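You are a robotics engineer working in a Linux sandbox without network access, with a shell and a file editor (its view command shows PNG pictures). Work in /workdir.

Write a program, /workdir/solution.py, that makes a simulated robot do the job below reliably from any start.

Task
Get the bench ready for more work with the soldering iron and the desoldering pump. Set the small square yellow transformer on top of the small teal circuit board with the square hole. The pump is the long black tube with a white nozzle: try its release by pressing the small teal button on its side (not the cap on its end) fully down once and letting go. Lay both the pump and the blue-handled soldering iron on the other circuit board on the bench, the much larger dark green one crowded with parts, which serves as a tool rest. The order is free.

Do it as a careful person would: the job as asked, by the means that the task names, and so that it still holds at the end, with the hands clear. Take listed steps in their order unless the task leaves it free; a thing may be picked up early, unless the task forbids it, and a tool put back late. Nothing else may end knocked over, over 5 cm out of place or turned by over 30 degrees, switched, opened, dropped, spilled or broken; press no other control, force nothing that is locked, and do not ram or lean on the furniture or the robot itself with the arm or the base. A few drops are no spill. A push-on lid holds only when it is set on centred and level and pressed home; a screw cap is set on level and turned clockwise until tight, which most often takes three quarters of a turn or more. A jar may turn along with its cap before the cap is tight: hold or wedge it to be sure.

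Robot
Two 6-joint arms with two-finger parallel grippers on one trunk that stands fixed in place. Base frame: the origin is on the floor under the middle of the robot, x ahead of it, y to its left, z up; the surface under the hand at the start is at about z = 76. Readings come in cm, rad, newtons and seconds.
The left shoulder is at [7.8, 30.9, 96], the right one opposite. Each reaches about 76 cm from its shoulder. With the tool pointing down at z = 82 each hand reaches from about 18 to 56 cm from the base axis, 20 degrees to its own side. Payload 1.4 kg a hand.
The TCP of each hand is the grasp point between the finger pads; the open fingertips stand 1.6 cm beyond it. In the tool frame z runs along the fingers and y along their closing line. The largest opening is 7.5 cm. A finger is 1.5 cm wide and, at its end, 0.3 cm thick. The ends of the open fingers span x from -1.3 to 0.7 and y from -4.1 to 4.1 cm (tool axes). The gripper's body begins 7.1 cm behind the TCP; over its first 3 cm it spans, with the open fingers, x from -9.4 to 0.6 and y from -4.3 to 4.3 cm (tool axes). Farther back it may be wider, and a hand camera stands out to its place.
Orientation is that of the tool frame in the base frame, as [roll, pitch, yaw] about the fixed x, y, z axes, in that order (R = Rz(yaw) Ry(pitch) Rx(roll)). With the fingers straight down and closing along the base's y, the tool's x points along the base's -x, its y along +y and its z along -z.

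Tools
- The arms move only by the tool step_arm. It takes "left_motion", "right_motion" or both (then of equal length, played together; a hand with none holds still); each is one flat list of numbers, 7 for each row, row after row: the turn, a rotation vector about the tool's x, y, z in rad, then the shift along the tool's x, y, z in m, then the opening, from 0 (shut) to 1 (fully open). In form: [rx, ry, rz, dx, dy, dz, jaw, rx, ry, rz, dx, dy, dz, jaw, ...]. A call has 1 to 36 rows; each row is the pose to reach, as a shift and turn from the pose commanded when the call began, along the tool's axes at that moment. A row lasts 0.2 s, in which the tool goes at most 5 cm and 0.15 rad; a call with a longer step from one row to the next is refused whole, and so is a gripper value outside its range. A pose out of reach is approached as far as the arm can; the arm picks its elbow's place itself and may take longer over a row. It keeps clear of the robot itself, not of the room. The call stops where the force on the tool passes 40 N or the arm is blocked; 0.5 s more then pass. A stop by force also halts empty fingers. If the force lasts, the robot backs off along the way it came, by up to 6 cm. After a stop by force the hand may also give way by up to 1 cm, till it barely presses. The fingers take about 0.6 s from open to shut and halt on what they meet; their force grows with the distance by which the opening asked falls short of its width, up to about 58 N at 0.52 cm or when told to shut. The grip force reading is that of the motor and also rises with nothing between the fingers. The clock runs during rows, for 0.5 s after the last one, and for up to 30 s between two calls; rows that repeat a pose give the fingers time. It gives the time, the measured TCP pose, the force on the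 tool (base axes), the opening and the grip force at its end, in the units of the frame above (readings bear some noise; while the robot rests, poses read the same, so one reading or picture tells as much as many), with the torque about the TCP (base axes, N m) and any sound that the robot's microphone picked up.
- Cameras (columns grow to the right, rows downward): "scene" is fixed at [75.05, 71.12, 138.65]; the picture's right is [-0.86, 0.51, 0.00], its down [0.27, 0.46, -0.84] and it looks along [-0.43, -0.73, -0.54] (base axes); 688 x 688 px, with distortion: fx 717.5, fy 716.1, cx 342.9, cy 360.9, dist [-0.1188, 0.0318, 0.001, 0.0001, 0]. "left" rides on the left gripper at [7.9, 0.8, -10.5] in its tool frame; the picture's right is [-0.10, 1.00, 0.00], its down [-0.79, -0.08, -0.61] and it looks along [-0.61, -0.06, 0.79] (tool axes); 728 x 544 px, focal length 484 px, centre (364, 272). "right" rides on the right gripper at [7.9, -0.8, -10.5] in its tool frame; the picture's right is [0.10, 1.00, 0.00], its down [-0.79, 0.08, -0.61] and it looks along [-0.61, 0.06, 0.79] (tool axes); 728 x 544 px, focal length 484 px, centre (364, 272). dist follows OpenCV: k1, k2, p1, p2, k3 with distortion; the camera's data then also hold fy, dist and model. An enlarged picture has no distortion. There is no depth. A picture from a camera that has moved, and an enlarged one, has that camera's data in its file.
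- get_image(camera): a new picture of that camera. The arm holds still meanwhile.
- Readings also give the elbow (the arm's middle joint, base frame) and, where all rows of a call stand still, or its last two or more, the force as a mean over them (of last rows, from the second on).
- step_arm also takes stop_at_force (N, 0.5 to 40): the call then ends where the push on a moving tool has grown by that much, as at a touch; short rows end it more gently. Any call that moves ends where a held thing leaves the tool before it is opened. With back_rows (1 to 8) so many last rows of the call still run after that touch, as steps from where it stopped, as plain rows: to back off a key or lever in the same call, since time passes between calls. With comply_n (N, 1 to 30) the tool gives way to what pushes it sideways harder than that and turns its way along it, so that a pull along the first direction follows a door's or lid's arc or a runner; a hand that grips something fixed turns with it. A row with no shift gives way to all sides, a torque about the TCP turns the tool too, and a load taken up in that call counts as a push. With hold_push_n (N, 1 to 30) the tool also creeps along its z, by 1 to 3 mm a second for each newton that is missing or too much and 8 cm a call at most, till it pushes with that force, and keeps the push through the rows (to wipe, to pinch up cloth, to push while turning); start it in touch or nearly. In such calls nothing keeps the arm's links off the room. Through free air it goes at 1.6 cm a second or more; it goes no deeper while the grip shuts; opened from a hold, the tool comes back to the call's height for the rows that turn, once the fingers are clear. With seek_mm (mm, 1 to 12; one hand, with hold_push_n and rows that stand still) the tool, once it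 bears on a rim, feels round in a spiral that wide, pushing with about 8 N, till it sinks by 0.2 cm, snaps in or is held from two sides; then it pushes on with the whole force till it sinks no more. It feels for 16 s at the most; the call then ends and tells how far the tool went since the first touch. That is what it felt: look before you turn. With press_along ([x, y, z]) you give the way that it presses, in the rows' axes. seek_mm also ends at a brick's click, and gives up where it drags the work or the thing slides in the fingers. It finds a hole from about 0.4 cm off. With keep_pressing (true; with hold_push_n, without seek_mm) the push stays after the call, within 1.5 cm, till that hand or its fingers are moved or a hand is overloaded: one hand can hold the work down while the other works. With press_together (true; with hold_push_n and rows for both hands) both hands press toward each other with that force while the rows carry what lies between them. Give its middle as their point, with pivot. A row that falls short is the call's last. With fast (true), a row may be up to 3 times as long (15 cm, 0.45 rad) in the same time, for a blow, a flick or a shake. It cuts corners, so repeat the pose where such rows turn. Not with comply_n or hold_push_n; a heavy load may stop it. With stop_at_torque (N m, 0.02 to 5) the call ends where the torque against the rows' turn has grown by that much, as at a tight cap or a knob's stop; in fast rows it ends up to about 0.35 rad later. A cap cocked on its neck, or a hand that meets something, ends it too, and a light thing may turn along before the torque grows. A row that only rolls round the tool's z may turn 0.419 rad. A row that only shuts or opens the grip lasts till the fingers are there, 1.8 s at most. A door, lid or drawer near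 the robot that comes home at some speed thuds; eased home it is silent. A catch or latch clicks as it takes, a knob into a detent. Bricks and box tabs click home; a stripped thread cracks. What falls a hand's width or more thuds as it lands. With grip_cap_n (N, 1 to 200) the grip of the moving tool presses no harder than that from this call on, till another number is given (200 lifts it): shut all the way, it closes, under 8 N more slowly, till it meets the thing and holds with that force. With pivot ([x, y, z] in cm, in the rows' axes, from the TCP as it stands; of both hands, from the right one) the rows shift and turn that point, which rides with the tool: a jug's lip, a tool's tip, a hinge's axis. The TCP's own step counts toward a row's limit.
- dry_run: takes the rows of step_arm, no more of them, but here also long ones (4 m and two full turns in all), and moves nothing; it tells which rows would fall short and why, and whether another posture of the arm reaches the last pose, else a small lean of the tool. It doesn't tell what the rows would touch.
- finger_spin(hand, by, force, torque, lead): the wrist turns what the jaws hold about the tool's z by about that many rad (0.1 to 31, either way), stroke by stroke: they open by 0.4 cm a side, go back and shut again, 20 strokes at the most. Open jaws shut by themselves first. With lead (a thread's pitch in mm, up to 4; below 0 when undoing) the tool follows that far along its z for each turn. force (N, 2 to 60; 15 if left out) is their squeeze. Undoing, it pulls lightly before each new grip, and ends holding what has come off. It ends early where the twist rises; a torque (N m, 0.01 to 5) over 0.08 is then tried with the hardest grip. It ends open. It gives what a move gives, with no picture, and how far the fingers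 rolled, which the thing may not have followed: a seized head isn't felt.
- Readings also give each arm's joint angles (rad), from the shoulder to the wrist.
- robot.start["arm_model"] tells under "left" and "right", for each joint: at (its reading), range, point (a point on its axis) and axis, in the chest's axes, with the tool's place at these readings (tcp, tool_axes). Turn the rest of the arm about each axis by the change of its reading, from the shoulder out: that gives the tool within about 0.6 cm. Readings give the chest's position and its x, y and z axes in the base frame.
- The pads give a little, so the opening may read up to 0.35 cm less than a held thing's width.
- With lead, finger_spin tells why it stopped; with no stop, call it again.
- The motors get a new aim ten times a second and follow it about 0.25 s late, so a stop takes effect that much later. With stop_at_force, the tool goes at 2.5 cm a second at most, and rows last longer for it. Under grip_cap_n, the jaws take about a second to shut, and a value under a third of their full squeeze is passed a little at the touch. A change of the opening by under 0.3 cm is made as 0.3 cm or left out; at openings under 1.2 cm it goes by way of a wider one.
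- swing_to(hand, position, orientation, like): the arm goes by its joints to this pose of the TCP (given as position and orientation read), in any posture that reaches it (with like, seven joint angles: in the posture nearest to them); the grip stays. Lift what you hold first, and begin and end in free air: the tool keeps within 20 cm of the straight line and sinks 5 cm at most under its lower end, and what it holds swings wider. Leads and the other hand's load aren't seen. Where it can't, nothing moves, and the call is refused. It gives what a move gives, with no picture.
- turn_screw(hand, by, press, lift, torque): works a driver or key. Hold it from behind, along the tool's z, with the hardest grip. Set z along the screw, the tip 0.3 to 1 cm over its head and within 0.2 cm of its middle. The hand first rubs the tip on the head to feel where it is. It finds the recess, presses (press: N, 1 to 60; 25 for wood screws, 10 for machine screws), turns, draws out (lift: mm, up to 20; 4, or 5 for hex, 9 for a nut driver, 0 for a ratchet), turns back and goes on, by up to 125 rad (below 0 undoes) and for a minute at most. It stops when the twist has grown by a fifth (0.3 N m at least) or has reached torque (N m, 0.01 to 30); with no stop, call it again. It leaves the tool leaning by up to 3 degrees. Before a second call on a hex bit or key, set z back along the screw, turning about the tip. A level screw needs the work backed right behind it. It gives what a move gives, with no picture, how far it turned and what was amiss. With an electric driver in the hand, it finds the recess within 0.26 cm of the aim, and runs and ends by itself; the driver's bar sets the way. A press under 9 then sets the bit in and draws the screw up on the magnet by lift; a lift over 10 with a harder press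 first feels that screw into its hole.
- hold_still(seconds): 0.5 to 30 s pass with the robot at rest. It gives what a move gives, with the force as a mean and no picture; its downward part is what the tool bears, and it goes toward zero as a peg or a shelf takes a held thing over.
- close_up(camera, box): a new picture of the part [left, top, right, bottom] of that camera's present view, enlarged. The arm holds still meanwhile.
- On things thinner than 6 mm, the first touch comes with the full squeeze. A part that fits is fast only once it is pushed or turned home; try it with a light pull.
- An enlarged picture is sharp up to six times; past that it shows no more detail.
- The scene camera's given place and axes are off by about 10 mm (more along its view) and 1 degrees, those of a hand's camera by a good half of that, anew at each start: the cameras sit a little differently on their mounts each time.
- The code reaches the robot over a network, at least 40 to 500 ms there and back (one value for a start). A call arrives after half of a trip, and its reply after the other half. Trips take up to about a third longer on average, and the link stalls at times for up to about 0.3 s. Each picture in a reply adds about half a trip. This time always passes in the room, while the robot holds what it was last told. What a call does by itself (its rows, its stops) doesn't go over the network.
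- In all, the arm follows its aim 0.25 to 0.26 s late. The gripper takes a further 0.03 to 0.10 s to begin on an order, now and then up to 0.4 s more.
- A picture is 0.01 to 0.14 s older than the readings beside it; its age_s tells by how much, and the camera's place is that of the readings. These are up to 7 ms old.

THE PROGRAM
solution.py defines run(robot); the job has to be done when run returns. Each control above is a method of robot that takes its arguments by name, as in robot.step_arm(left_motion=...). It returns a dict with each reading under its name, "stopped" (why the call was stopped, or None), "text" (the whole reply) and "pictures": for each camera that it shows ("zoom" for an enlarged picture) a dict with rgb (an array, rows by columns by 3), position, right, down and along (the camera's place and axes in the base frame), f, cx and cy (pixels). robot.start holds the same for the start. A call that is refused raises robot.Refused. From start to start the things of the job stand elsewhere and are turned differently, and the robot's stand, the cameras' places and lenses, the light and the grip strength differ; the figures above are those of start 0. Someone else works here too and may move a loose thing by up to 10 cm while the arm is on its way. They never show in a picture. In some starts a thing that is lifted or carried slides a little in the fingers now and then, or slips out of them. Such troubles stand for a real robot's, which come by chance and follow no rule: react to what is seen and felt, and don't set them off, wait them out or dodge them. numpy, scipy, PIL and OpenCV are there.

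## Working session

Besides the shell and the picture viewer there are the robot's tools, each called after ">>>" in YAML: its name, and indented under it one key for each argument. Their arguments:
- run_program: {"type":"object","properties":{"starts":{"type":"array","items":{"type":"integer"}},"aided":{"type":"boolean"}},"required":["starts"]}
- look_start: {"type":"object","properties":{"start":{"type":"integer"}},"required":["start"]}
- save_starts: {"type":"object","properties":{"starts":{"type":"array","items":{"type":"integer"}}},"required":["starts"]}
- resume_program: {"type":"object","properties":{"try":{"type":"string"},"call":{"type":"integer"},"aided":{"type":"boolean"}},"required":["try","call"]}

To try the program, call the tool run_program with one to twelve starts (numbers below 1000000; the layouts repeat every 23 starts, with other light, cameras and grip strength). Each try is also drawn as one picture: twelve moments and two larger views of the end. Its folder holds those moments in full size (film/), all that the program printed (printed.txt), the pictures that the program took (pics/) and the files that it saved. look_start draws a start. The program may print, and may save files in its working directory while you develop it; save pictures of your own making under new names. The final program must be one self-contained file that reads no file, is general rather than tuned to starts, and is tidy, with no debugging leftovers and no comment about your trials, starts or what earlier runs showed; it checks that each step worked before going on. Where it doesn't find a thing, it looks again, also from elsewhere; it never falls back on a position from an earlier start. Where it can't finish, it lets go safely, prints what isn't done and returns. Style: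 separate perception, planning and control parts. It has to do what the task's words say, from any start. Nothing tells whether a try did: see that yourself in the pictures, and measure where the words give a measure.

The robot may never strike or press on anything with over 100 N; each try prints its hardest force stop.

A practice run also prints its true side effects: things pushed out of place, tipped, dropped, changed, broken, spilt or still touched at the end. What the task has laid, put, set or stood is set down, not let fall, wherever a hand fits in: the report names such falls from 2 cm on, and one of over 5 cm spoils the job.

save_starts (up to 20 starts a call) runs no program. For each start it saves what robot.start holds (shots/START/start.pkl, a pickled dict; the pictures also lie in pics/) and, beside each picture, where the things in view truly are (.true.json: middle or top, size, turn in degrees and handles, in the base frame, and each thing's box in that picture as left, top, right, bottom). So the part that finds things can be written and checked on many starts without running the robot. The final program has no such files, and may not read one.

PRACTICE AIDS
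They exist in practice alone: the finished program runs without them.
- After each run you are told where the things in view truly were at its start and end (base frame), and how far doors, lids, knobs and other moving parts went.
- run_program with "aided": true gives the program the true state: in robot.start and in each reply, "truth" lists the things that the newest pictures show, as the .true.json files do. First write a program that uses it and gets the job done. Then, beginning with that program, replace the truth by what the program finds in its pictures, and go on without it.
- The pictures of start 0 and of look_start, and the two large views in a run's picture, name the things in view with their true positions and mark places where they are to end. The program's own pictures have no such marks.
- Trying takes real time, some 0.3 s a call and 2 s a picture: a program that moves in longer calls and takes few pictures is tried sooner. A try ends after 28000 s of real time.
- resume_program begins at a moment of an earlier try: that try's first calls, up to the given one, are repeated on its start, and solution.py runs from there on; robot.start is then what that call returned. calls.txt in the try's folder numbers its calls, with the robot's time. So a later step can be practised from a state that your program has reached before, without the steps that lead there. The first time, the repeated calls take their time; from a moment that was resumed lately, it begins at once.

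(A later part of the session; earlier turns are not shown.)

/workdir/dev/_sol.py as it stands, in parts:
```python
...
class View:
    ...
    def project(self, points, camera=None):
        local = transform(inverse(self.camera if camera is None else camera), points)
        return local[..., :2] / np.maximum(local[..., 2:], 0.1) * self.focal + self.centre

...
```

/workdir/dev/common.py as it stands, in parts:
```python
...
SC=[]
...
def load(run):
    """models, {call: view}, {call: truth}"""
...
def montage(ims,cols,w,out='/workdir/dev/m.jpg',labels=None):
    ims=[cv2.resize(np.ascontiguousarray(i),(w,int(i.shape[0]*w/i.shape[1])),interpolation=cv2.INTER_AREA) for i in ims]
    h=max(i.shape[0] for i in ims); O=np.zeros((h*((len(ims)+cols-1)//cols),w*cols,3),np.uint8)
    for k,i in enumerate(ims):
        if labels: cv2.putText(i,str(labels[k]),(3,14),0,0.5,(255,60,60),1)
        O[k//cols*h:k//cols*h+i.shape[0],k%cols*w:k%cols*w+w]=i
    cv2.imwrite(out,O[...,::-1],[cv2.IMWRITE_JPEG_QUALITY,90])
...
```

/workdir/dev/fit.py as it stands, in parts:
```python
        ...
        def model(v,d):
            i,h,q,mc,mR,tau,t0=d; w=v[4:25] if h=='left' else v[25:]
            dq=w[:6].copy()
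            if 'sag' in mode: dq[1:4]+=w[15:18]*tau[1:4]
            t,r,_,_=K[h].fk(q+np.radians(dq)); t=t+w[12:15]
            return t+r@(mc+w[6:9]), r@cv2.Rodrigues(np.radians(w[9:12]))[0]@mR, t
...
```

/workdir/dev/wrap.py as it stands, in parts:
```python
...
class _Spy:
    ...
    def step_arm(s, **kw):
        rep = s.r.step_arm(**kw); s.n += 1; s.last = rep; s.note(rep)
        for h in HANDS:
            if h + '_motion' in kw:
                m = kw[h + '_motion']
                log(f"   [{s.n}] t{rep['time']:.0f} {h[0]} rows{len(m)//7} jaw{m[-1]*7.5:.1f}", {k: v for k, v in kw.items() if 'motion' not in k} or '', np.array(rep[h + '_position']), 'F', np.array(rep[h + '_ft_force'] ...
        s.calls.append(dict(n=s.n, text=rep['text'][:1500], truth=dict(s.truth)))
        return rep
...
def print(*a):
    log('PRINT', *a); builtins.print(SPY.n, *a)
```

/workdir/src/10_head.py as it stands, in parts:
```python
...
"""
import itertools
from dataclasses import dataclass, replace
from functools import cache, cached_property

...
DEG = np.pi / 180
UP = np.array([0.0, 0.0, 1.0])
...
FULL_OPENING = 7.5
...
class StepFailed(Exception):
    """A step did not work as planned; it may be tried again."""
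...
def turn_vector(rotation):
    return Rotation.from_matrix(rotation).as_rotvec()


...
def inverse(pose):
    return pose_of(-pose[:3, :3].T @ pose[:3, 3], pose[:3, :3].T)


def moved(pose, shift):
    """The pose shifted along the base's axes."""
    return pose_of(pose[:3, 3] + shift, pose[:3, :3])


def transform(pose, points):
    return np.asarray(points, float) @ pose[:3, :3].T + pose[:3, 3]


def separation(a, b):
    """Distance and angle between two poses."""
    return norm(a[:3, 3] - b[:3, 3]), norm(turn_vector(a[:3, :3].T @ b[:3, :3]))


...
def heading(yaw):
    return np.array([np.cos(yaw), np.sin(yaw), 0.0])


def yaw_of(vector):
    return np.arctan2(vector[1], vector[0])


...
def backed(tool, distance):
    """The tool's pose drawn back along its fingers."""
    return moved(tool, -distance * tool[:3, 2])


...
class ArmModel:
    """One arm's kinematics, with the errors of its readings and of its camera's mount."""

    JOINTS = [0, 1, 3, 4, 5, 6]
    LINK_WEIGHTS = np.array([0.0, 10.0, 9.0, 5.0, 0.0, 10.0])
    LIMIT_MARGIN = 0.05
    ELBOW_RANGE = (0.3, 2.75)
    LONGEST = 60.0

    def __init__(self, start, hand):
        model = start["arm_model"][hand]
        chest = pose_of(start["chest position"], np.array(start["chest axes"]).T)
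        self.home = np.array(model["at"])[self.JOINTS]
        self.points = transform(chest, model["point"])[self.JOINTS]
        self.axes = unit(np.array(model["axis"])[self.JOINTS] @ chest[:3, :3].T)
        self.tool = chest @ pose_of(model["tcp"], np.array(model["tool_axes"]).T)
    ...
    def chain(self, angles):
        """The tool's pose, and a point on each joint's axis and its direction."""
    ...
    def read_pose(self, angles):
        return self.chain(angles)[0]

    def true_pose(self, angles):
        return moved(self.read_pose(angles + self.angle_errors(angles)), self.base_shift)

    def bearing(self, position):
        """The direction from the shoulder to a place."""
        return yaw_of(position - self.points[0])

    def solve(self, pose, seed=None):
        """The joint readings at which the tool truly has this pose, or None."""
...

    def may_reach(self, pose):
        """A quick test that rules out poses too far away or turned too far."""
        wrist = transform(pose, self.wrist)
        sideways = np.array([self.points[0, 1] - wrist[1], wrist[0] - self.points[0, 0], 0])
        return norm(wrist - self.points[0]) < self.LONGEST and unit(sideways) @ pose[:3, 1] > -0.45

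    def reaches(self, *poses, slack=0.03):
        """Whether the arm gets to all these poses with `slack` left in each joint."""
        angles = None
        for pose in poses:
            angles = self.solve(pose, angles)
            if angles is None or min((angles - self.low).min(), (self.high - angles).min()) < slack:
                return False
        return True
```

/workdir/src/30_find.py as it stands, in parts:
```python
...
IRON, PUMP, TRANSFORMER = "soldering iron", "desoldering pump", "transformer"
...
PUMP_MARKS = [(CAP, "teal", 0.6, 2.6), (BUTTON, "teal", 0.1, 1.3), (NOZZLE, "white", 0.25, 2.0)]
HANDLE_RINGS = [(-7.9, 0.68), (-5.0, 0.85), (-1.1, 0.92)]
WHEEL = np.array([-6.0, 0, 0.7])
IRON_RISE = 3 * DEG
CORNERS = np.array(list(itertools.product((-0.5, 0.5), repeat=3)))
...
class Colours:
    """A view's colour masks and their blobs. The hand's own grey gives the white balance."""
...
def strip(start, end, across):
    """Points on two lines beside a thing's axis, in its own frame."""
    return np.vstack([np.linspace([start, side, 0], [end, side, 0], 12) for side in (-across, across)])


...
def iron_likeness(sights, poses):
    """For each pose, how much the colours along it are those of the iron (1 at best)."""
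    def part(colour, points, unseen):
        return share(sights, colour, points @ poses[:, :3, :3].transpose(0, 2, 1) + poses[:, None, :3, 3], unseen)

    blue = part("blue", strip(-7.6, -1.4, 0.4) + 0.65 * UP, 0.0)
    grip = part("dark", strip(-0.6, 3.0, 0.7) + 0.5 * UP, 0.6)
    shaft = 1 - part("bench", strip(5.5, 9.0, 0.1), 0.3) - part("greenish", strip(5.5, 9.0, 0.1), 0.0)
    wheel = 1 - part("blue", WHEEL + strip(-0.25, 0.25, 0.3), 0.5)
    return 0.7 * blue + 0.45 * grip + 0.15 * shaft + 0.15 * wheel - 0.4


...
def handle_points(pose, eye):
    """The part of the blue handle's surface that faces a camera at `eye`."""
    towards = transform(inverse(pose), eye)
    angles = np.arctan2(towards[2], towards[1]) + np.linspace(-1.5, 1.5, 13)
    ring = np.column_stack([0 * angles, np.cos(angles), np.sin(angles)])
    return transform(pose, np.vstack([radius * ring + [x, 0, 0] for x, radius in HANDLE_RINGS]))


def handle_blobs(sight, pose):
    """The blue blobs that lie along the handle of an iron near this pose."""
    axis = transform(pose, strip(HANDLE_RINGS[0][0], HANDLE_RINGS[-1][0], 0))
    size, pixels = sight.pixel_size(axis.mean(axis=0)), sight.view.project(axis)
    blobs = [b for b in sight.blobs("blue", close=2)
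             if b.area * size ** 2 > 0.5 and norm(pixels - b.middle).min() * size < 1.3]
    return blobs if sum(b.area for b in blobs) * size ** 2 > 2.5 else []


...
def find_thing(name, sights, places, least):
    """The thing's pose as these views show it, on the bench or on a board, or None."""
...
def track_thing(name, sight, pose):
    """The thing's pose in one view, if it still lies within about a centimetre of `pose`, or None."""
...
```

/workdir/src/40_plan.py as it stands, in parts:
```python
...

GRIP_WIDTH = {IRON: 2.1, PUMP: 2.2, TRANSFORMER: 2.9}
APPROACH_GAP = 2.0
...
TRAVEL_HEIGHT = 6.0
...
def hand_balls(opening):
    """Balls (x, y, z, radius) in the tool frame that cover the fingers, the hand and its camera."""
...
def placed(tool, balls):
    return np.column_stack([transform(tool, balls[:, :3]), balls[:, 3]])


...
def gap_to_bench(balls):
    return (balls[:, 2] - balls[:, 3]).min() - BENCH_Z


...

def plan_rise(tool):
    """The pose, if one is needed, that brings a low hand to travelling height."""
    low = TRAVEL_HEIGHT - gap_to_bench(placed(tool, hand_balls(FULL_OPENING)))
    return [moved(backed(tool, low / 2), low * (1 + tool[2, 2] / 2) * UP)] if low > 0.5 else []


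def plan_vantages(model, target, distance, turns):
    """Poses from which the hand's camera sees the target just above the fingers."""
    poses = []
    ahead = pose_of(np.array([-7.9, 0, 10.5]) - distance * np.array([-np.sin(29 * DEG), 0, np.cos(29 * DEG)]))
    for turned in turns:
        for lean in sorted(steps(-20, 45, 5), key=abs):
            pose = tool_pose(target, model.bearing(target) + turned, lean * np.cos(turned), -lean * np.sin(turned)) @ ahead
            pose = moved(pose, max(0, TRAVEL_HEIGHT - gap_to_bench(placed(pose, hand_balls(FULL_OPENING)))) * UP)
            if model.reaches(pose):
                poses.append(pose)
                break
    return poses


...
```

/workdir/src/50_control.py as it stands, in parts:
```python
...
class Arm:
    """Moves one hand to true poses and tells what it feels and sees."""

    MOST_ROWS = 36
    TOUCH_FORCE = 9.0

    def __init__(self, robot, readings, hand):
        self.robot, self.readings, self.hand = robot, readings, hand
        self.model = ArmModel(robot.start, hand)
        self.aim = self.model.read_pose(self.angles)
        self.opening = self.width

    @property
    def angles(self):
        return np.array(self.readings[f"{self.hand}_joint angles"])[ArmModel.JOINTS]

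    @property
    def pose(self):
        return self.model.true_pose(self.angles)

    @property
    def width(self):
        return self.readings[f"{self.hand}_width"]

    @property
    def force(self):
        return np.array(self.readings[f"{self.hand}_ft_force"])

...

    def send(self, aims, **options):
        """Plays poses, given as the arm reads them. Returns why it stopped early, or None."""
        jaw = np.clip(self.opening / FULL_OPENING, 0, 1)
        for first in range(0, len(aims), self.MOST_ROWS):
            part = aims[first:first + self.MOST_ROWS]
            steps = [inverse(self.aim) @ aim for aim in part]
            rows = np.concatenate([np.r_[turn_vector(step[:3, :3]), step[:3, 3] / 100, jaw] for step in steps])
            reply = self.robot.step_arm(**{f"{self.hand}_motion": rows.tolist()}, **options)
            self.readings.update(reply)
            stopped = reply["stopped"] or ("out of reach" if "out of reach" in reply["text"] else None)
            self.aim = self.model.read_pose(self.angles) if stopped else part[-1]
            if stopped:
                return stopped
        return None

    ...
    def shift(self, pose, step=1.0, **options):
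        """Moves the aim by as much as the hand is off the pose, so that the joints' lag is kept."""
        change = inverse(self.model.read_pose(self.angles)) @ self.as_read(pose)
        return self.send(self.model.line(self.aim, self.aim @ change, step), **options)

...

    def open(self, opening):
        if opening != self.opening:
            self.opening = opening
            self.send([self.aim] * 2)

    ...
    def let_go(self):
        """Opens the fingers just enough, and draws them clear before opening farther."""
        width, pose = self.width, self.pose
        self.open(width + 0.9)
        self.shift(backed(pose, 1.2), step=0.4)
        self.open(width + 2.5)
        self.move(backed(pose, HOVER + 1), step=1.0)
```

```bash
cd /workdir && cat src/60_task.py dev/wrap.py dev/mk.sh dev/common.py
```

```text
# ----------------------------------------------------------------------------------------------
# The job
# ----------------------------------------------------------------------------------------------

# Poses of the left hand (x, y, z, and yaw, pitch, roll in degrees); the right one mirrors them.
REST = (26, 34, 96, 0, 0, 0)
SURVEY = [(30, 12, 95, 0, 0, 0), (38, 5, 90, -10, 5, 0), (50, 12, 87, -15, 22, 0), (38, 14, 87, -75, 0, 0),
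          (40, 12, 86, 0, 5, -35), (40, 18, 84, 0, 0, 15), (40, 20, 88, 60, 0, 0), (32, 24, 86, -10, -18, 0), REST]
# Where along each thing the fingers may take it, with costs: clear of the wheel, the hot end and the button.
GRIP_SPOTS = {IRON: {0.3: 0.0, 1.0: 0.3, -0.7: 0.3, -2.2: 0.8}, PUMP: {1.0: 0.0, 2.5: 0.3, 4.0: 0.6, 5.5: 1.0},
              TRANSFORMER: {0.0: 0.0}}
HOLDING_SPOTS = {4.8: 0.0, 5.6: 0.4, 4.0: 0.6}
GRIP_FORCE = {IRON: 35, PUMP: 40, TRANSFORMER: 20}
BUTTON_FORCE = 40
TRIES = 5


def stance(hand, x, y, z, yaw, pitch, roll):
    return tool_pose((x, SIDE[hand] * y, z), SIDE[hand] * yaw * DEG, pitch * DEG, SIDE[hand] * roll * DEG)


class Job:
    def __init__(self, robot):
        readings = dict(robot.start)
        self.failures = (StepFailed, robot.Refused)
        self.arms = {hand: Arm(robot, readings, hand) for hand in HANDS}
        self.models = {hand: arm.model for hand, arm in self.arms.items()}
        self.places = {}
        self.in_place = dict.fromkeys(GOALS, False)
        self.pressed = False

    # Looking

    def rest(self, hand):
        arm, pose = self.arms[hand], stance(hand, *REST)
        if separation(arm.pose, pose)[0] > 5:
            arm.travel(pose)

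    def use(self, hand):
        """This hand's arm, with the other one out of its way."""
        self.rest(OTHER[hand])
        return self.arms[hand]

    def look_from(self, hand, poses):
        arm, sights = self.use(hand), []
        for pose in poses:
            arm.travel(pose)
            arm.open(FULL_OPENING)
            sights.append(arm.look())
        return sights

    def survey(self):
        return [sight for hand in HANDS for sight in self.look_from(hand, [stance(hand, *pose) for pose in SURVEY])]

    def prepare(self):
        sights = self.survey()
        calibrate(self.models, [sight.view for sight in sights])
        for name in SIZE:
            self.note(name, sights, least=0.1)

    def note(self, name, sights, least=LEAST_SCORE):
        """Keeps the thing's pose if these views show it. Tells whether they do."""
        pose = BoardMap(name, sights).find(least) if name in SURFACE else find_thing(name, sights, self.places, least)
        if pose is not None:
            self.places[name] = pose
        return pose is not None

    def locate(self, name):
        """Finds the thing afresh from close by, searching the bench if need be. Returns the views."""
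        for attempt in range(4):
            if name in self.places:
                target = self.places[name][:3, 3]
                hand = "left" if target[1] > 0 else "right"
                turns = (np.array([-50, 0, 50]) + (0, 20, -20, 35)[attempt]) * DEG
                distance = 22 + SIZE[name][:2].sum() / 6 + attempt
                sights = self.look_from(hand, plan_vantages(self.models[hand], target, distance, turns))
                if self.note(name, sights):
                    if norm(self.places[name][:3, 3] - target) < 3:
                        return sights
                    continue
                if attempt == 0 and self.note(name, sights, least=0.1):
                    continue
            self.note(name, self.survey(), least=0.1)
        raise StepFailed(f"the {name} is not to be found")

    def check(self, name):
        """Looks whether the thing lies on its board. Returns the views of the thing."""
        self.in_place[name] = False
        self.locate(GOALS[name])
        sights = self.locate(name)
        self.in_place[name] = is_in_place(name, self.places)
        return sights

    # Handling

    def pick(self, name, sights):
        """Grasps and lifts the thing. Returns the arm, its grip and the thing's pose in the tool frame."""
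        to_press = name == PUMP and not self.pressed
        spots = {along: cost + 6 * cord_share(sights, name, self.places[name], along)
                 for along, cost in (HOLDING_SPOTS if to_press else GRIP_SPOTS[name]).items()}
        hand, grip = plan_grasp(self.models, name, self.places, spots, to_press)
        arm, width = self.use(hand), GRIP_WIDTH[name]
        hover = backed(grip.on(self.places[name]), HOVER)
        arm.travel((plan_rise(hover) or [hover])[0])
        arm.open(FULL_OPENING if abs(grip.roll) < 12 * DEG else width + APPROACH_GAP)
        arm.move(hover, step=1.5)
        self.confirm(name, arm.look())
        arm.open(width + APPROACH_GAP)
        arm.move(grip.on(self.places[name]), step=0.7)
        arm.settle(grip.on(self.places[name]))
        self.confirm(name, arm.look())
        arm.open(width + 0.7)
        grip = grip.deepest(name, width + 0.4)
        if arm.settle(grip.on(self.places[name])) > 0.7:
            raise StepFailed(f"the fingers do not get down beside the {name}")
        arm.shut(GRIP_FORCE[name])
        held = inverse(arm.pose) @ self.places[name]
        held[1, 3] = 0.0
        self.feel(arm, name)
        arm.move(raised(grip.on(self.places[name]), name, held), step=0.8)
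        self.feel(arm, name)
        return arm, grip, held

    def confirm(self, name, sight):
        """Makes sure that the thing still lies where the hand is about to take it."""
        pose = track_thing(name, sight, self.places[name])
        if pose is None or norm(pose[:3, 3] - self.places[name][:3, 3]) > 1.3:
            self.note(name, [sight])
            raise StepFailed(f"the {name} is no longer where it was seen")
        self.places[name] = pose

    @staticmethod
    def feel(arm, name):
        if abs(arm.width - GRIP_WIDTH[name] + 0.15) > 0.6:
            raise StepFailed(f"the fingers are {arm.width:.1f} cm apart and do not hold the {name}")

    def set_down(self, arm, name, grip):
        """Carries the thing low over the bench to its board and lowers it until the board bears it."""
        board = GOALS[name]
        for _ in range(3):
            tool = plan_set_down(arm.model, name, grip, self.places)[1]
            above = moved(tool, (CARRY_HEIGHT - SURFACE[board]) * UP)
            arm.move(above, step=1.6)
            self.feel(arm, name)
            self.places[name] = levelled(tool @ inverse(grip.pose))
            sights = [arm.look()]
            if BoardMap(board, sights).agrees_with(self.places[board]):
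                break
            for pose in plan_glances(arm.model, above):
                arm.move(pose, step=1.6)
                sights.append(arm.look())
            self.note(board, sights, least=0.2)
        arm.move(moved(tool, 2.0 * UP), step=0.7)
        if not arm.lower(4.0):
            raise StepFailed(f"nothing bears the {name}")
        arm.let_go()

    def meet(self, holder, held, grips):
        """Holds the pump out and puts the other hand's open fingers round it. Returns that grip and `held` anew."""
        helper = self.arms[OTHER[holder.hand]]
        for attempt in range(3):
            now = holder.pose if norm(helper.pose[:3, 3] - holder.pose[:3, 3]) < 20 else None
            _, station, grip = plan_meeting(self.models, holder.hand, now, held, grips, self.places)
            if station is not now:
                self.use(holder.hand).move(station, step=1.6)
            self.feel(holder, PUMP)
            expected = self.places[PUMP] = holder.pose @ held
            sights = []
            for pose in plan_inspection(helper.model, expected @ grip.pose, expected):
                helper.move(pose, step=2.0)
                sights.append(helper.look())
            pump = measure_held_pump(sights, expected)
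            if pump is None:
                raise StepFailed("the held pump's button is not seen")
            held = inverse(holder.pose) @ pump
            if hands_clear(holder.pose, pump @ grip.pose, 0.3):
                helper.open(MEETING_OPENING)
                helper.move(backed(pump @ grip.pose, HOVER), step=1.0)
                helper.settle(backed(pump @ grip.pose, HOVER), 0.3)
                helper.shift(pump @ grip.pose, step=0.6)
                if helper.settle(pump @ grip.pose) > 0.5:
                    raise StepFailed("the second hand does not get to the pump")
                self.feel(holder, PUMP)
                return grip, held
        raise StepFailed("the hands are in each other's way")

    def press(self, holder, held):
        """Squeezes the release button down once with the other hand."""
        helper = self.arms[OTHER[holder.hand]]
        _, held = self.meet(holder, held, button_grips())
        helper.look()
        helper.shut(BUTTON_FORCE)
        helper.look()
        self.pressed = helper.width > holder.width + 0.08
        helper.open(MEETING_OPENING)
        helper.move(backed(helper.pose, HOVER + 1), step=0.8)
        if not self.pressed:
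            raise StepFailed("the button was not between the fingers")
        return held

    def hand_over(self, holder, held):
        taker = self.arms[OTHER[holder.hand]]
        grip, _ = self.meet(holder, held, takeover_grips(taker.model, self.places))
        taker.shut(GRIP_FORCE[PUMP])
        self.feel(taker, PUMP)
        holder.open(MEETING_OPENING)
        holder.move(backed(holder.pose, 2 * HOVER), step=0.8)
        self.rest(holder.hand)
        self.feel(taker, PUMP)
        return taker, grip

    def bring(self, name, sights):
        arm, grip, held = self.pick(name, sights)
        if name == PUMP and not self.pressed:
            held = self.press(arm, held)
        if name == PUMP and cost_of(plan_set_down, arm.model, name, grip, self.places) > 1.5 and arm.hand == "left":
            arm, grip = self.hand_over(arm, held)
        self.set_down(self.use(arm.hand), name, grip)

    def free_hands(self):
        """Takes an empty hand away, and sets down where it is what a hand still holds."""
        for arm in sorted(self.arms.values(), key=lambda arm: arm.holds):
            if arm.holds and not self.arms[OTHER[arm.hand]].holds:
                yaw, pitch, _ = tool_angles(arm.pose)
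                upright = tool_pose(arm.pose[:3, 3], yaw, pitch)
                if arm.model.reaches(upright):
                    self.attempt(arm.move, upright)
                arm.lower(arm.pose[2, 3] - BENCH_Z)
            if arm.opening < FULL_OPENING:
                self.attempt(arm.let_go)
            self.attempt(self.rest, arm.hand)
            arm.open(FULL_OPENING)

    def attempt(self, step, *arguments):
        try:
            step(*arguments)
        except self.failures as trouble:
            print(f"Trouble: {trouble}")
            return False
        return True

    # The whole

    def see_to(self, name):
        """Looks at the thing and brings it to its board until it lies there. Tells whether it was left alone."""
        for tries in range(TRIES + 1):
            try:
                sights = self.check(name)
                if tries == TRIES or self.in_place[name] and (self.pressed or name != PUMP):
                    return tries == 0
                self.in_place[name] = False
                self.bring(name, sights)
            except self.failures as trouble:
                print(f"Trouble: {trouble}")
                self.free_hands()
        return False

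    def work(self):
        if self.attempt(self.prepare) or self.attempt(self.prepare):
            for _ in range(3):
                if all([self.see_to(name) for name in GOALS]):
                    break
        self.free_hands()
        left = [f"the {name} is not on the {board}" for name, board in GOALS.items() if not self.in_place[name]]
        left += [] if self.pressed else ["the pump's release is not tried"]
        print("Not done: " + "; ".join(left) if left else "The job is done.")


def run(robot):
    Job(robot).work()


# ---- practice only ----
import pickle, time, traceback
np.set_printoptions(precision=2, suppress=True, linewidth=220)
_LOGF = open('log.txt', 'w')
def log(*a):
    builtins.print(*a, file=_LOGF, flush=True)
class _Spy:
    def __init__(s, robot):
        s.r = robot; s.start = robot.start; s.Refused = robot.Refused; s.n = 0; s.calls = []; s.last = robot.start; s.truth = {}
        s.note(robot.start)
    def note(s, rep):
        for t in rep.get('truth') or []: s.truth[t['name']] = t
    def get_image(s, camera):
        rep = s.r.get_image(camera=camera); s.n += 1; s.note(rep)
        rep['pictures'][camera]['n'] = s.n
        s.calls.append(dict(n=s.n, cam=camera, pic={k: v for k, v in rep['pictures'][camera].items() if k != 'rgb'}, state={k: v for k, v in s.last.items() if k not in ('pictures', 'truth', 'arm_model')}, truth=dict(s.truth)))
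        log(f'   [{s.n}] picture {camera}')
        cv2.imwrite(f'v{s.n:03d}.jpg', rep['pictures'][camera]['rgb'][..., ::-1], [cv2.IMWRITE_JPEG_QUALITY, 98, cv2.IMWRITE_JPEG_SAMPLING_FACTOR, cv2.IMWRITE_JPEG_SAMPLING_FACTOR_444])
        return rep
    def step_arm(s, **kw):
        rep = s.r.step_arm(**kw); s.n += 1; s.last = rep; s.note(rep)
        for h in HANDS:
            if h + '_motion' in kw:
                m = kw[h + '_motion']
                log(f"   [{s.n}] t{rep['time']:.0f} {h[0]} rows{len(m)//7} jaw{m[-1]*7.5:.1f}", {k: v for k, v in kw.items() if 'motion' not in k} or '', np.array(rep[h + '_position']), 'F', np.array(rep[h + '_ft_force']), 'w', rep[h + '_width'], rep[h + '_gripper_force'], rep['stopped'] or '', rep.get('sound') or '', 'OOR' if 'out of reach' in rep['text'] else '')
        s.calls.append(dict(n=s.n, text=rep['text'][:1500], truth=dict(s.truth)))
        return rep
    def __getattr__(s, k):
        f = getattr(s.r, k)
        def g(**kw):
            s.n += 1; rep = f(**kw); s.note(rep); return rep
        return g
_MODELS = {}
_cal = calibrate
def calibrate(models, views):
    t = time.process_time(); _cal(models, views); _MODELS.update(models)
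    log('calibrated', round(time.process_time() - t, 1), *[m.offsets / DEG for m in models.values()])
_run = run
def run(robot):
    global SPY
    SPY = _Spy(robot)
    try:
        _run(SPY)
    except Exception:
        log(traceback.format_exc()); print(traceback.format_exc()[-200:])
    pickle.dump(dict(start={k: v for k, v in robot.start.items() if k != 'pictures'}, calls=SPY.calls, cal={h: (m.offsets, m.softness, m.base_shift, m.mount_error) for h, m in _MODELS.items()}), open('log.pkl', 'wb'))
    log('cpu', time.process_time())
_NAMES={IRON:'soldering iron',PUMP:'desoldering pump',TRANSFORMER:'small transformer',GREEN_BOARD:'wide green scrap board',TEAL_BOARD:'power circuit board'}
def _f(v):
    if isinstance(v, np.ndarray) and v.shape == (4, 4):
        return f'({v[0,3]:.2f},{v[1,3]:.2f},{v[2,3]:.2f}|y{yaw_of(v[:3,0])/DEG:.0f} e{np.arcsin(v[2,0])/DEG:.0f} r{np.arctan2(v[2,1],v[2,2])/DEG:.0f})'
    if isinstance(v, Grip): return f'G({v.along:.1f},{v.facing/DEG:.0f},{v.pitch/DEG:.0f},{v.roll/DEG:.0f})'
    if isinstance(v, (tuple, list)): return '[' + ' '.join(map(_f, v)) + ']'
    if isinstance(v, float): return f'{v:.2f}'
    return str(v)
_SC = []
_bo = best_of
def best_of(c, l):
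    _SC[:] = sorted([round(float(x[0]), 2) for x in c])[::-1][:1]; return _bo(c, l)
_depth = [0]
def _trace(owner, name, extra=None):
    f = getattr(owner, name) if owner else globals()[name]
    def g(*a, **k):
        _depth[0] += 1; t = time.process_time()
        try: r = f(*a, **k)
        finally: _depth[0] -= 1
        if _depth[0] == 0:
            n = next((x for x in a if isinstance(x, str) and x in _NAMES), PUMP if 'pump' in name else None)
            tr = SPY.truth.get(_NAMES.get(n)) if 'plan' not in name else None
            log(f'{SPY.n} {name}', n or '', _f(r), extra(a, r) if extra else '', _SC if 'plan' not in name else '', ('true', tr['centre'], tr['yaw']) if tr else '', f'{time.process_time()-t:.1f}s')
        return r
    if owner: setattr(owner, name, g)
    else: globals()[name] = g
for _n in ('plan_grasp', 'plan_set_down', 'plan_meeting', 'track_thing', 'measure_held_pump', 'is_in_place'): _trace(None, _n)
_trace(Job, 'note', lambda a, r: _f(a[0].places.get(a[1])))
_trace(BoardMap, 'agrees_with')
_trace(Arm, 'settle'); _trace(Arm, 'lower', lambda a, r: _f(a[0].pose))
import builtins
def print(*a):
    log('PRINT', *a); builtins.print(SPY.n, *a)
#!/bin/bash
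cd /workdir; cat src/[0-9]*.py "$@" dev/wrap.py > solution.py; python -m py_compile solution.py
import glob,pickle,sys,time,os
_src=''.join(open(f).read() for f in sorted(glob.glob('/workdir/src/[0-9]*.py')))
open('/workdir/dev/_sol.py','w').write(_src)
from _sol import *
import _sol
np.set_printoptions(precision=2, suppress=True, linewidth=200)
def load_old(run,cal=True):
    st=pickle.load(open(run+'/start.pkl','rb')); L=[l for l in pickle.load(open(run+'/log.pkl','rb')) if l['cam']!='scene']
    M={h:ArmModel(st,h) for h in HANDS}
    if cal:
        for h,v in pickle.load(open(run+'/cal.pkl','rb')).items(): M[h].offsets,M[h].softness,M[h].base_shift,M[h].mount_error=v
    V=[View(l['pic'],l['cam'],M[l['cam']],np.array(l['state'][l['cam']+'_joint angles'])[ArmModel.JOINTS],l['state'][l['cam']+'_width']) for l in L]
    T={}
    for l in L: T.update({x['name']:x for x in l['truth']})
    return M,V,T
NAMES={IRON:'soldering iron',PUMP:'desoldering pump',TRANSFORMER:'small transformer',GREEN_BOARD:'wide green scrap board',TEAL_BOARD:'power circuit board'}
SC=[]
_bo=_sol.best_of
def _best(c,l):
    SC[:]=sorted([round(float(x[0]),2) for x in c])[::-1][:3]; return _bo(c,l)
_sol.best_of=_best
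def err(name,p,T):
    t=T[NAMES[name]]
    return np.r_[p[:3,3]-t['centre'],wrap(yaw_of(p[:3,0])-t['yaw']*DEG,np.pi if name in(GREEN_BOARD,TRANSFORMER) else 2*np.pi)/DEG]
def load(run):
    """models, {call: view}, {call: truth}"""
    if not run.startswith('/'): run='/workdir/runs/'+run
    if os.path.exists(run+'/cal.pkl'):
        M,V,T=load_old(run); return M,dict(enumerate(V)),{i:T for i in range(len(V))}
    D=pickle.load(open(run+'/log.pkl','rb'))
    M={h:ArmModel(D['start'],h) for h in HANDS}
    for h,v in D['cal'].items(): M[h].offsets,M[h].softness,M[h].base_shift,M[h].mount_error=v
    V={};T={}
    for c in D['calls']:
        T[c['n']]=c['truth']
        if 'cam' in c:
            h=c['cam']; f=f"{run}/v{c['n']:03d}.jpg"
            if not os.path.exists(f): continue
            V[c['n']]=View(dict(c['pic'],rgb=cv2.imread(f)[...,::-1]),h,M[h],np.array(c['state'][h+'_joint angles'])[ArmModel.JOINTS],c['state'][h+'_width'])
    return M,V,T
def montage(ims,cols,w,out='/workdir/dev/m.jpg',labels=None):
    ims=[cv2.resize(np.ascontiguousarray(i),(w,int(i.shape[0]*w/i.shape[1])),interpolation=cv2.INTER_AREA) for i in ims]
    h=max(i.shape[0] for i in ims); O=np.zeros((h*((len(ims)+cols-1)//cols),w*cols,3),np.uint8)
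    for k,i in enumerate(ims):
        if labels: cv2.putText(i,str(labels[k]),(3,14),0,0.5,(255,60,60),1)
        O[k//cols*h:k//cols*h+i.shape[0],k%cols*w:k%cols*w+w]=i
    cv2.imwrite(out,O[...,::-1],[cv2.IMWRITE_JPEG_QUALITY,90])
def find(name,S,floor=76.1):
    return BoardMap(name,S).find() if name in SURFACE else find_thing(name,S,floor)
import json
def layout(s):
    st=pickle.load(open(f'/workdir/shots/{s}/start.pkl','rb')); T={}
    for k in (s,s+23,s-23):
        for f in glob.glob(f'/workdir/shots/{k}/pics/*.true.json'):
            for t in json.load(open(f))['things']: T.setdefault(t['name'],t)
    P={n:level_pose(T[k]['centre'],T[k]['yaw']*DEG) for n,k in NAMES.items() if k in T}
    z=-np.array(T['pump release button']['axis']); x=P[PUMP][:3,0]; y=unit(np.cross(z,x)); P[PUMP][:3,:3]=np.c_[x,y,np.cross(x,y)]
    return {h:ArmModel(st,h) for h in HANDS},P
def show(t): return f'({t[0,3]:.0f},{t[1,3]:.0f},{t[2,3]:.1f}|'+','.join(f'{a:.0f}' for a in tool_angles(t)/DEG)+')'
def showg(g): return f'G({g.along:.1f},{g.facing/DEG:.0f},{g.pitch/DEG:.0f},{g.roll/DEG:.0f})'
```

```bash
cd /workdir && ls runs && ls runs/008_start2 | head -30 && grep -v '^   \[' runs/008_start2/log.txt | cut -c1-220 | head -60; cat dev/moves.py dev/txt.py
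```

```text
003_start0
004_start1
004_start11
004_start5
005_start10
005_start16
005_start18
005_start2
005_start24
005_start3
005_start4
005_start8
006_start0
006_start1
006_start2
006_start8
007_start0
007_start2
008_start2
calls.txt
film
film.png
log.pkl
log.txt
pics
printed.txt
solution.py
v004.jpg
v006.jpg
v008.jpg
v010.jpg
v012.jpg
v014.jpg
v016.jpg
v018.jpg
v020.jpg
v023.jpg
v025.jpg
v027.jpg
v029.jpg
v031.jpg
v033.jpg
v035.jpg
v037.jpg
v039.jpg
v041.jpg
v043.jpg
v045.jpg
v048.jpg
calibrated 14.9 [ 0.05 -0.43  0.47 -0.05  0.34  1.17] [ 0.66 -1.38  0.82 -2.2   0.47  1.09]
39 note soldering iron True (57.90,0.83,77.19|y-174 e7 r0) [0.24] ('true', [57.3, 0.5, 77.1], -173.0) 4.8s
39 note desoldering pump True (45.66,18.41,77.18|y-98 e-0 r28) [0.9] ('true', [45.8, 18.2, 77.1], -98.0) 1.1s
39 note transformer True (37.47,10.56,76.76|y169 e0 r-0) [0.79] ('true', [37.6, 10.4, 76.6], 169.0) 1.0s
39 note green board True (44.40,-15.40,76.75|y86 e0 r0) [0.84] ('true', [44.5, -15.6, 76.8], -94.0) 1.4s
39 note teal board True (27.20,12.60,76.85|y-96 e0 r0) [0.67] ('true', [27.1, 12.5, 76.9], -94.0) 1.5s
45 note green board True (44.40,-15.40,76.75|y86 e0 r0) [0.84] ('true', [44.5, -15.6, 76.8], -94.0) 1.4s
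52 note soldering iron True (57.36,0.77,77.28|y-174 e5 r0) [0.46] ('true', [57.3, 0.5, 77.1], -173.0) 0.4s
52 is_in_place soldering iron False  [0.46] ('true', [57.3, 0.5, 77.1], -173.0) 0.0s
52 plan_grasp soldering iron [right G(0.3,180,25,5)]    0.8s
56 track_thing soldering iron None  [0.15] ('true', [57.3, 0.5, 77.1], -173.0) 0.0s
56 note soldering iron True (58.20,0.76,77.20|y-169 e12 r-0) [0.56] ('true', [57.3, 0.5, 77.1], -173.0) 0.1s
PRINT Trouble: the soldering iron is no longer where it was seen
63 note green board True (44.40,-15.40,76.75|y86 e0 r0) [0.84] ('true', [44.5, -15.6, 76.8], -94.0) 1.4s
70 note soldering iron True (57.36,0.76,77.29|y-174 e4 r-0) [0.44] ('true', [57.3, 0.5, 77.1], -173.0) 0.4s
70 is_in_place soldering iron False  [0.44] ('true', [57.3, 0.5, 77.1], -173.0) 0.0s
70 plan_grasp soldering iron [right G(0.3,180,25,5)]    0.8s
74 track_thing soldering iron None  [0.07] ('true', [57.3, 0.5, 77.1], -173.0) 0.1s
74 note soldering iron True (58.33,0.79,77.20|y-169 e13 r-0) [0.47] ('true', [57.3, 0.5, 77.1], -173.0) 0.1s
PRINT Trouble: the soldering iron is no longer where it was seen
81 note green board True (44.40,-15.40,76.75|y86 e0 r0) [0.85] ('true', [44.5, -15.6, 76.8], -94.0) 1.2s
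88 note soldering iron True (57.42,0.74,77.27|y-174 e5 r0) [0.45] ('true', [57.3, 0.5, 77.1], -173.0) 0.3s
88 is_in_place soldering iron False  [0.45] ('true', [57.3, 0.5, 77.1], -173.0) 0.0s
88 plan_grasp soldering iron [right G(0.3,180,25,5)]    0.7s
92 track_thing soldering iron None  [0.15] ('true', [57.3, 0.5, 77.1], -173.0) 0.0s
92 note soldering iron True (58.25,0.65,77.20|y-170 e12 r0) [0.56] ('true', [57.3, 0.5, 77.1], -173.0) 0.1s
PRINT Trouble: the soldering iron is no longer where it was seen
99 note green board True (44.40,-15.40,76.75|y86 e0 r0) [0.84] ('true', [44.5, -15.6, 76.8], -94.0) 1.4s
PRINT Trouble: the left arm stopped: out of reach
110 note green board True (44.40,-15.40,76.75|y86 e0 r0) [0.84] ('true', [44.5, -15.6, 76.8], -94.0) 1.4s
117 note soldering iron True (57.40,0.78,77.26|y-174 e5 r0) [0.48] ('true', [57.3, 0.5, 77.1], -173.0) 0.6s
117 is_in_place soldering iron False  [0.48] ('true', [57.3, 0.5, 77.1], -173.0) 0.0s
117 plan_grasp soldering iron [right G(0.3,180,25,5)]    0.7s
121 track_thing soldering iron None  [0.15] ('true', [57.3, 0.5, 77.1], -173.0) 0.0s
121 note soldering iron True (58.29,0.76,77.20|y-169 e13 r0) [0.54] ('true', [57.3, 0.5, 77.1], -173.0) 0.2s
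PRINT Trouble: the soldering iron is no longer where it was seen
128 note green board True (44.40,-15.40,76.75|y86 e0 r0) [0.84] ('true', [44.5, -15.6, 76.8], -94.0) 1.4s
135 note soldering iron True (57.38,0.73,77.29|y-174 e4 r0) [0.46] ('true', [57.3, 0.5, 77.1], -173.0) 0.5s
135 is_in_place soldering iron False  [0.46] ('true', [57.3, 0.5, 77.1], -173.0) 0.0s
142 note green board True (44.40,-15.40,76.75|y86 e0 r0) [0.83] ('true', [44.5, -15.6, 76.8], -94.0) 1.3s
149 note desoldering pump True (45.65,18.27,77.23|y-98 e1 r30) [0.98] ('true', [45.8, 18.2, 77.1], -98.0) 0.3s
149 is_in_place desoldering pump False  [0.98] ('true', [45.8, 18.2, 77.1], -98.0) 0.0s
149 plan_grasp desoldering pump [left G(4.8,0,0,0)]    2.5s
152 track_thing desoldering pump (45.74,18.33,77.23|y-98 e1 r30)  [0.74] ('true', [45.8, 18.2, 77.1], -98.0) 0.0s
158 settle  0.28  [0.74]  0.0s
159 track_thing desoldering pump (45.76,18.33,77.23|y-98 e1 r30)  [0.75] ('true', [45.8, 18.2, 77.1], -98.0) 0.0s
163 settle  0.05  [0.75]  0.0s
165 plan_meeting  [1.62 (49.32,0.66,82.04|y179 e1 r-124) G(-2.9,0,0,90)]    0.3s
PRINT Trouble: the left arm stopped: out of reach
172 lower  True (46.37,10.27,81.58|y107 e-1 r-179) [0.75]  0.0s
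184 note green board True (44.40,-15.40,76.75|y86 e0 r0) [0.85] ('true', [44.5, -15.6, 76.8], -94.0) 1.2s
191 note desoldering pump True (43.58,14.01,77.22|y-74 e2 r107) [0.73] ('true', [43.6, 13.9, 77.1], -74.0) 0.3s
197 note desoldering pump True (43.59,13.96,77.21|y-74 e1 r114) [0.77] ('true', [43.6, 13.9, 77.1], -74.0) 0.4s
197 is_in_place desoldering pump False  [0.77] ('true', [43.6, 13.9, 77.1], -74.0) 0.0s
197 plan_grasp desoldering pump [right G(4.8,0,-10,0)]    6.1s
201 track_thing desoldering pump (43.61,14.15,77.21|y-74 e1 r114)  [0.74] ('true', [43.6, 13.9, 77.1], -74.0) 0.0s
207 settle  0.21  [0.74]  0.0s
208 track_thing desoldering pump None  [0.0] ('true', [43.6, 13.9, 77.1], -74.0) 0.0s
208 note desoldering pump False (43.61,14.15,77.21|y-74 e1 r114) [] ('true', [43.6, 13.9, 77.1], -74.0) 0.0s
PRINT Trouble: the desoldering pump is no longer where it was seen
import pickle,sys,glob,numpy as np
for run in sys.argv[1:]:
    D=pickle.load(open(run+'/log.pkl','rb'))
    if isinstance(D,list): C=[dict(n=i,truth={t['name']:t for t in l['truth']},state=l['state'],cam=l['cam']) for i,l in enumerate(D)]
    else: C=D['calls']
    last={};st=None
    for c in C:
        st=c.get('state',st)
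        for k,t in c['truth'].items():
            if 'moves' in t or 'cord' in k: continue
            if k in last and np.linalg.norm(np.subtract(t['centre'],last[k]['centre']))>2.5 and c['n']<45:
                print(run,c['n'],k,last[k]['centre'],t['centre'],last[k]['yaw'],t['yaw'],st and (st['time'],st['left_position'],st['right_position']))
            last[k]=t
import pickle,sys
D=pickle.load(open('/workdir/runs/'+sys.argv[1]+'/log.pkl','rb'))
for c in D['calls']:
    if 'text' in c and (str(c['n']) in sys.argv[2:] or (len(sys.argv)==2 and 'reach' in c['text'])):
        print(c['n'],' | '.join(l for l in c['text'].split('\n') if not l.startswith(('left_','right_','chest','time','left joints','right joints')) or 'joint angles' in l))
```

View /workdir/start0/pics/000_scene.png

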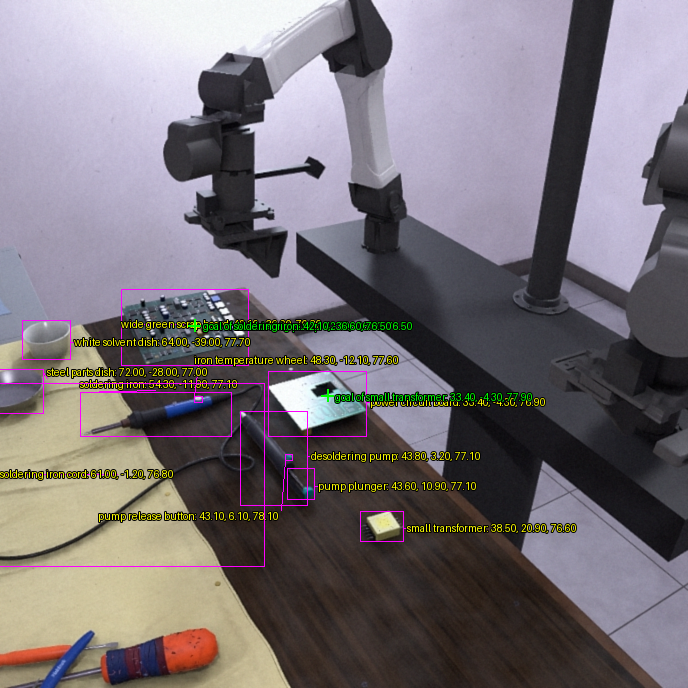

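```bash
cd /workdir && python - <<'EOF'
import re
p='src/10_head.py'; s=open(p).read()
s=s.replace("""    LIMIT_MARGIN = 0.05
    ELBOW_RANGE = (0.3, 2.75)
""","""    LIMIT_MARGIN = 0.03
    ELBOW_RANGE = (0.5, 2.8)
""")
s=s.replace('''    def may_reach(self, pose):''','''    def way(self, angles, end, step):
        """Joint readings along a way to a pose: straight if the arm can follow that, else bowed."""
        line = self.line(self.true_pose(angles), end, step)
        for bow in (0, 1, 3, 6, 9, 13, -4, -8):
            way = [angles]
            for count, pose in enumerate(line, 1):
                inwards = -bow * np.sin(np.pi * count / len(line)) * heading(self.bearing(pose[:3, 3]))
                way.append(self.solve(moved(pose, inwards), way[-1]))
                if way[-1] is None or abs(way[-1] - way[-2]).max() > 0.6:
                    break
            else:
                return way[1:]
        for goal in (self.solve(end, angles), self.solve(end)):
            if goal is not None:
                return self.swing(angles, goal)
        raise StepFailed("a pose is out of the arm's reach")

    def swing(self, angles, goal):
        """A way on which all joints turn evenly, but for the shoulder, which keeps the tool from sinking."""
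        way = np.linspace(angles, goal, int(abs(goal - angles).max() / 0.06) + 2)
        heights = np.linspace(self.read_pose(angles)[2, 3], self.read_pose(goal)[2, 3], len(way))
        for stop, height in itertools.chain(*[zip(way, heights) for _ in range(2)]):
            tool, points, axes = self.chain(stop)
            stop[1] += max(0, height - tool[2, 3]) / np.cross(axes[1], tool[:3, 3] - points[1])[2]
        return list(way[1:])

    def may_reach(self, pose):''')
s=s.replace("def reaches(self, *poses, slack=0.03):","def reaches(self, *poses, slack=0.1):")
open(p,'w').write(s)

p='src/50_control.py'; s=open(p).read()
a=s.index('    MOST_ROWS = 36'); b=s.index('    @property\n    def angles')
s=s[:a]+'''    MOST_ROWS = 36
    LONGEST_ROW = np.array([4.5, 0.135])
    # Friction stops each joint this far short of its aim.
    LAG = np.array([0.22, 0.55, 0.37, 0.30, 0.38, 0.32]) * DEG
    BEARING_PUSH = 0.7

    def __init__(self, robot, readings, hand):
        self.robot, self.readings, self.hand = robot, readings, hand
        self.model = ArmModel(robot.start, hand)
        self.opening = self.width
        self.aim = self.angles
        self.take_aim()

'''+s[b:]
a=s.index('    def send(self'); b=s.index('    def open(self')
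s=s[:a]+'''    def take_aim(self):
        """Makes the pose that the arm reads its aim, since rows count from the aim and that is never told."""
        self.aim = self.angles
        position, orientation, like = (self.readings[f"{self.hand}_{key}"]
                                       for key in ("position", "orientation", "joint angles"))
        with suppress(self.robot.Refused):
            self.readings.update(
                self.robot.swing_to(hand=self.hand, position=position, orientation=orientation, like=like))

    def send(self, aims, **options):
        """Plays aims, given as joint readings, with the present opening."""
        way = [self.aim]
        for aim in aims:
            length = separation(self.model.read_pose(way[-1]), self.model.read_pose(aim))
            way += list(np.linspace(way[-1], aim, int(max(length / self.LONGEST_ROW)) + 2)[1:])
        jaw = np.clip(self.opening / FULL_OPENING, 0, 1)
        for first in range(1, len(way), self.MOST_ROWS):
            part = way[first:first + self.MOST_ROWS]
            changes = [inverse(self.model.read_pose(self.aim)) @ self.model.read_pose(aim) for aim in part]
            rows = np.concatenate([np.r_[turn_vector(c[:3, :3]), c[:3, 3] / 100, jaw] for c in changes])
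            reply = self.robot.step_arm(**{f"{self.hand}_motion": rows.tolist()}, **options)
            self.readings.update(reply)
            self.aim = part[-1]
            if reply["stopped"] or "out of reach" in reply["text"]:
                self.take_aim()
                raise StepFailed(f"the {self.hand} arm stopped: {reply['stopped'] or 'out of reach'}")

    def move(self, *poses, step=3.0):
        """Goes through the poses, with each joint aimed ahead by its lag."""
        way = [self.angles]
        for pose in poses:
            way += self.model.way(way[-1], pose, step)
        aims = way[1:] + self.LAG * np.clip(np.diff(way, axis=0) / (0.05 * DEG), -1, 1)
        self.send([*aims, aims[-1]])

    def settle(self, pose, tolerance=0.12):
        """Works off what is left between the hand and a pose close by. Returns the distance that remains."""
        for _ in range(4):
            distance, angle = separation(self.pose, pose)
            if distance < tolerance and angle < 1.5 * DEG or self.force[2] > 9:
                break
            goal = self.model.way(self.angles, pose, 3.0)[-1]
            miss, lead = goal - self.angles, self.aim - self.angles
            lead = np.where(lead * miss > 0, lead, 0.8 * self.LAG * np.clip(miss / (0.05 * DEG), -1, 1))
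            self.send([goal + lead] * 2)
        return separation(self.pose, pose)[0]

    def travel(self, pose):
        """Takes the empty hand to a pose in free air, drawing it up first if it is low."""
        self.move(*plan_rise(self.model, self.pose), pose)

    def lower(self, most):
        """Goes down in small steps until something bears the hand. Tells whether anything did."""
        start = self.pose
        for depth in np.arange(0.4, most + self.BEARING_PUSH, 0.4):
            self.move(moved(start, -depth * UP))
            if self.pose[2, 3] > start[2, 3] - depth + self.BEARING_PUSH:
                self.send([self.angles])
                return True
        return False

'''+s[b:]
s=s.replace("self.shift(backed(pose, 1.2), step=0.4)","self.move(backed(pose, 1.2), step=0.4)")
open(p,'w').write(s)

p='src/10_head.py'; s=open(p).read()
s=s.replace("import itertools\n","import itertools\nfrom contextlib import suppress\n")
open(p,'w').write(s)

p='src/40_plan.py'; s=open(p).read()
a=s.index('def plan_rise'); b=s.index('def plan_vantages')
s=s[:a]+'''def plan_rise(model, tool):
    """The pose, if one is needed, that brings a low hand to travelling height."""
    low = TRAVEL_HEIGHT - gap_to_bench(placed(tool, hand_balls(FULL_OPENING)))
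    poses = (moved(backed(tool, back * low), low * (1 + back * tool[2, 2]) * UP) for back in (0.5, 1.0, 0.0))
    return list(itertools.islice((pose for pose in poses if low > 0.5 and model.reaches(pose, slack=0)), 1))


'''+s[b:]
s=s.replace("GRIP_WIDTH = {IRON: 2.1,","GRIP_WIDTH = {IRON: 1.85,")
open(p,'w').write(s)

p='src/60_task.py'; s=open(p).read()
s=s.replace("(plan_rise(hover) or [hover])","(plan_rise(arm.model, hover) or [hover])")
s=s.replace("helper.shift(pump @ grip.pose, step=0.6)","helper.move(pump @ grip.pose, step=0.6)")
s=s.replace("BUTTON_FORCE = 40","BUTTON_FORCE = 50")
open(p,'w').write(s)

p='src/30_find.py'; s=open(p).read()
s=s.replace("HANDLE_RINGS = [(-7.9, 0.68), (-5.0, 0.85), (-1.1, 0.92)]","""# Rings round the iron's blue handle: place, radius, and how far to each side they are seen as blue.
HANDLE_RINGS = [(-8.0, 0.62, 1.05), (-7.0, 0.68, 1.5), (-2.0, 0.82, 1.5), (-1.0, 0.83, 1.05)]""")
s=s.replace("IRON_RISE = 3 * DEG","IRON_RISE = 4 * DEG")
s=s.replace('strip(-7.6, -1.4, 0.4) + 0.65 * UP','strip(-7.6, -1.4, 0.25) + 0.35 * UP').replace('strip(-0.6, 3.0, 0.7) + 0.5 * UP','strip(-0.4, 3.0, 0.35) + 0.4 * UP')
a=s.index("    angles = np.arctan2(towards[2], towards[1])"); b=s.index("def handle_blobs")
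s=s[:a]+'''    return transform(pose, [(x, radius * np.cos(angle), radius * np.sin(angle)) for x, radius, arc in HANDLE_RINGS
                            for angle in np.arctan2(towards[2], towards[1]) + np.linspace(-arc, arc, 13)])


'''+s[b:]
open(p,'w').write(s)
EOF
cat > dev/e5.py <<'EOF'
from common import *
M,V,T=load('008_start2')
S={n:Colours(v) for n,v in V.items() if n<125}
surv=[S[n] for n in S if n<=39]
def f(p): return None if p is None else (p[:3,3].round(2),round(yaw_of(p[:3,0])/DEG),round(np.arcsin(p[2,0])/DEG))
print(f(find_thing(IRON,surv,{},0.1)),SC)
p=find_thing(IRON,[S[n] for n in (48,50,52)],{},0.1);print(f(p),SC)
ims=[]
for n in (48,50,52,56,74,92):
    q=track_thing(IRON,S[n],p); print(n,f(q),SC)
    im=V[n].rgb.copy(); q=p if q is None else q
    for pts,c in ((handle_points(q,V[n].eye),(255,255,0)),(transform(q,strip(-0.4,3,0.35)+0.4*UP),(255,0,0)),(transform(q,strip(5.5,9,0.1)),(0,255,0))):
        for x in V[n].project(pts): cv2.circle(im,tuple(int(round(a)) for a in x),1,c,-1)
    ims.append(im)
montage(ims[:4],2,600)
EOF
cd dev && OMP_NUM_THREADS=1 python e5.py
```

```text
(array([57.45,  0.77, 77.12]), -173, 5) [0.79, 0.74, 0.67]
(array([57.17,  0.68, 77.22]), -173, 3) [0.89, 0.89, 0.36]
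48 (array([57.04,  0.71, 77.22]), -173, 3) [0.91]
50 (array([57.23,  0.67, 77.22]), -173, 3) [0.91]
52 (array([57.3 ,  0.67, 77.22]), -173, 3) [0.92]
56 (array([57.16,  0.67, 77.22]), -171, 3) [0.44]
74 (array([57.27,  0.72, 77.22]), -171, 3) [0.47]
92 (array([57.26,  0.56, 77.22]), -171, 3) [0.48]
```

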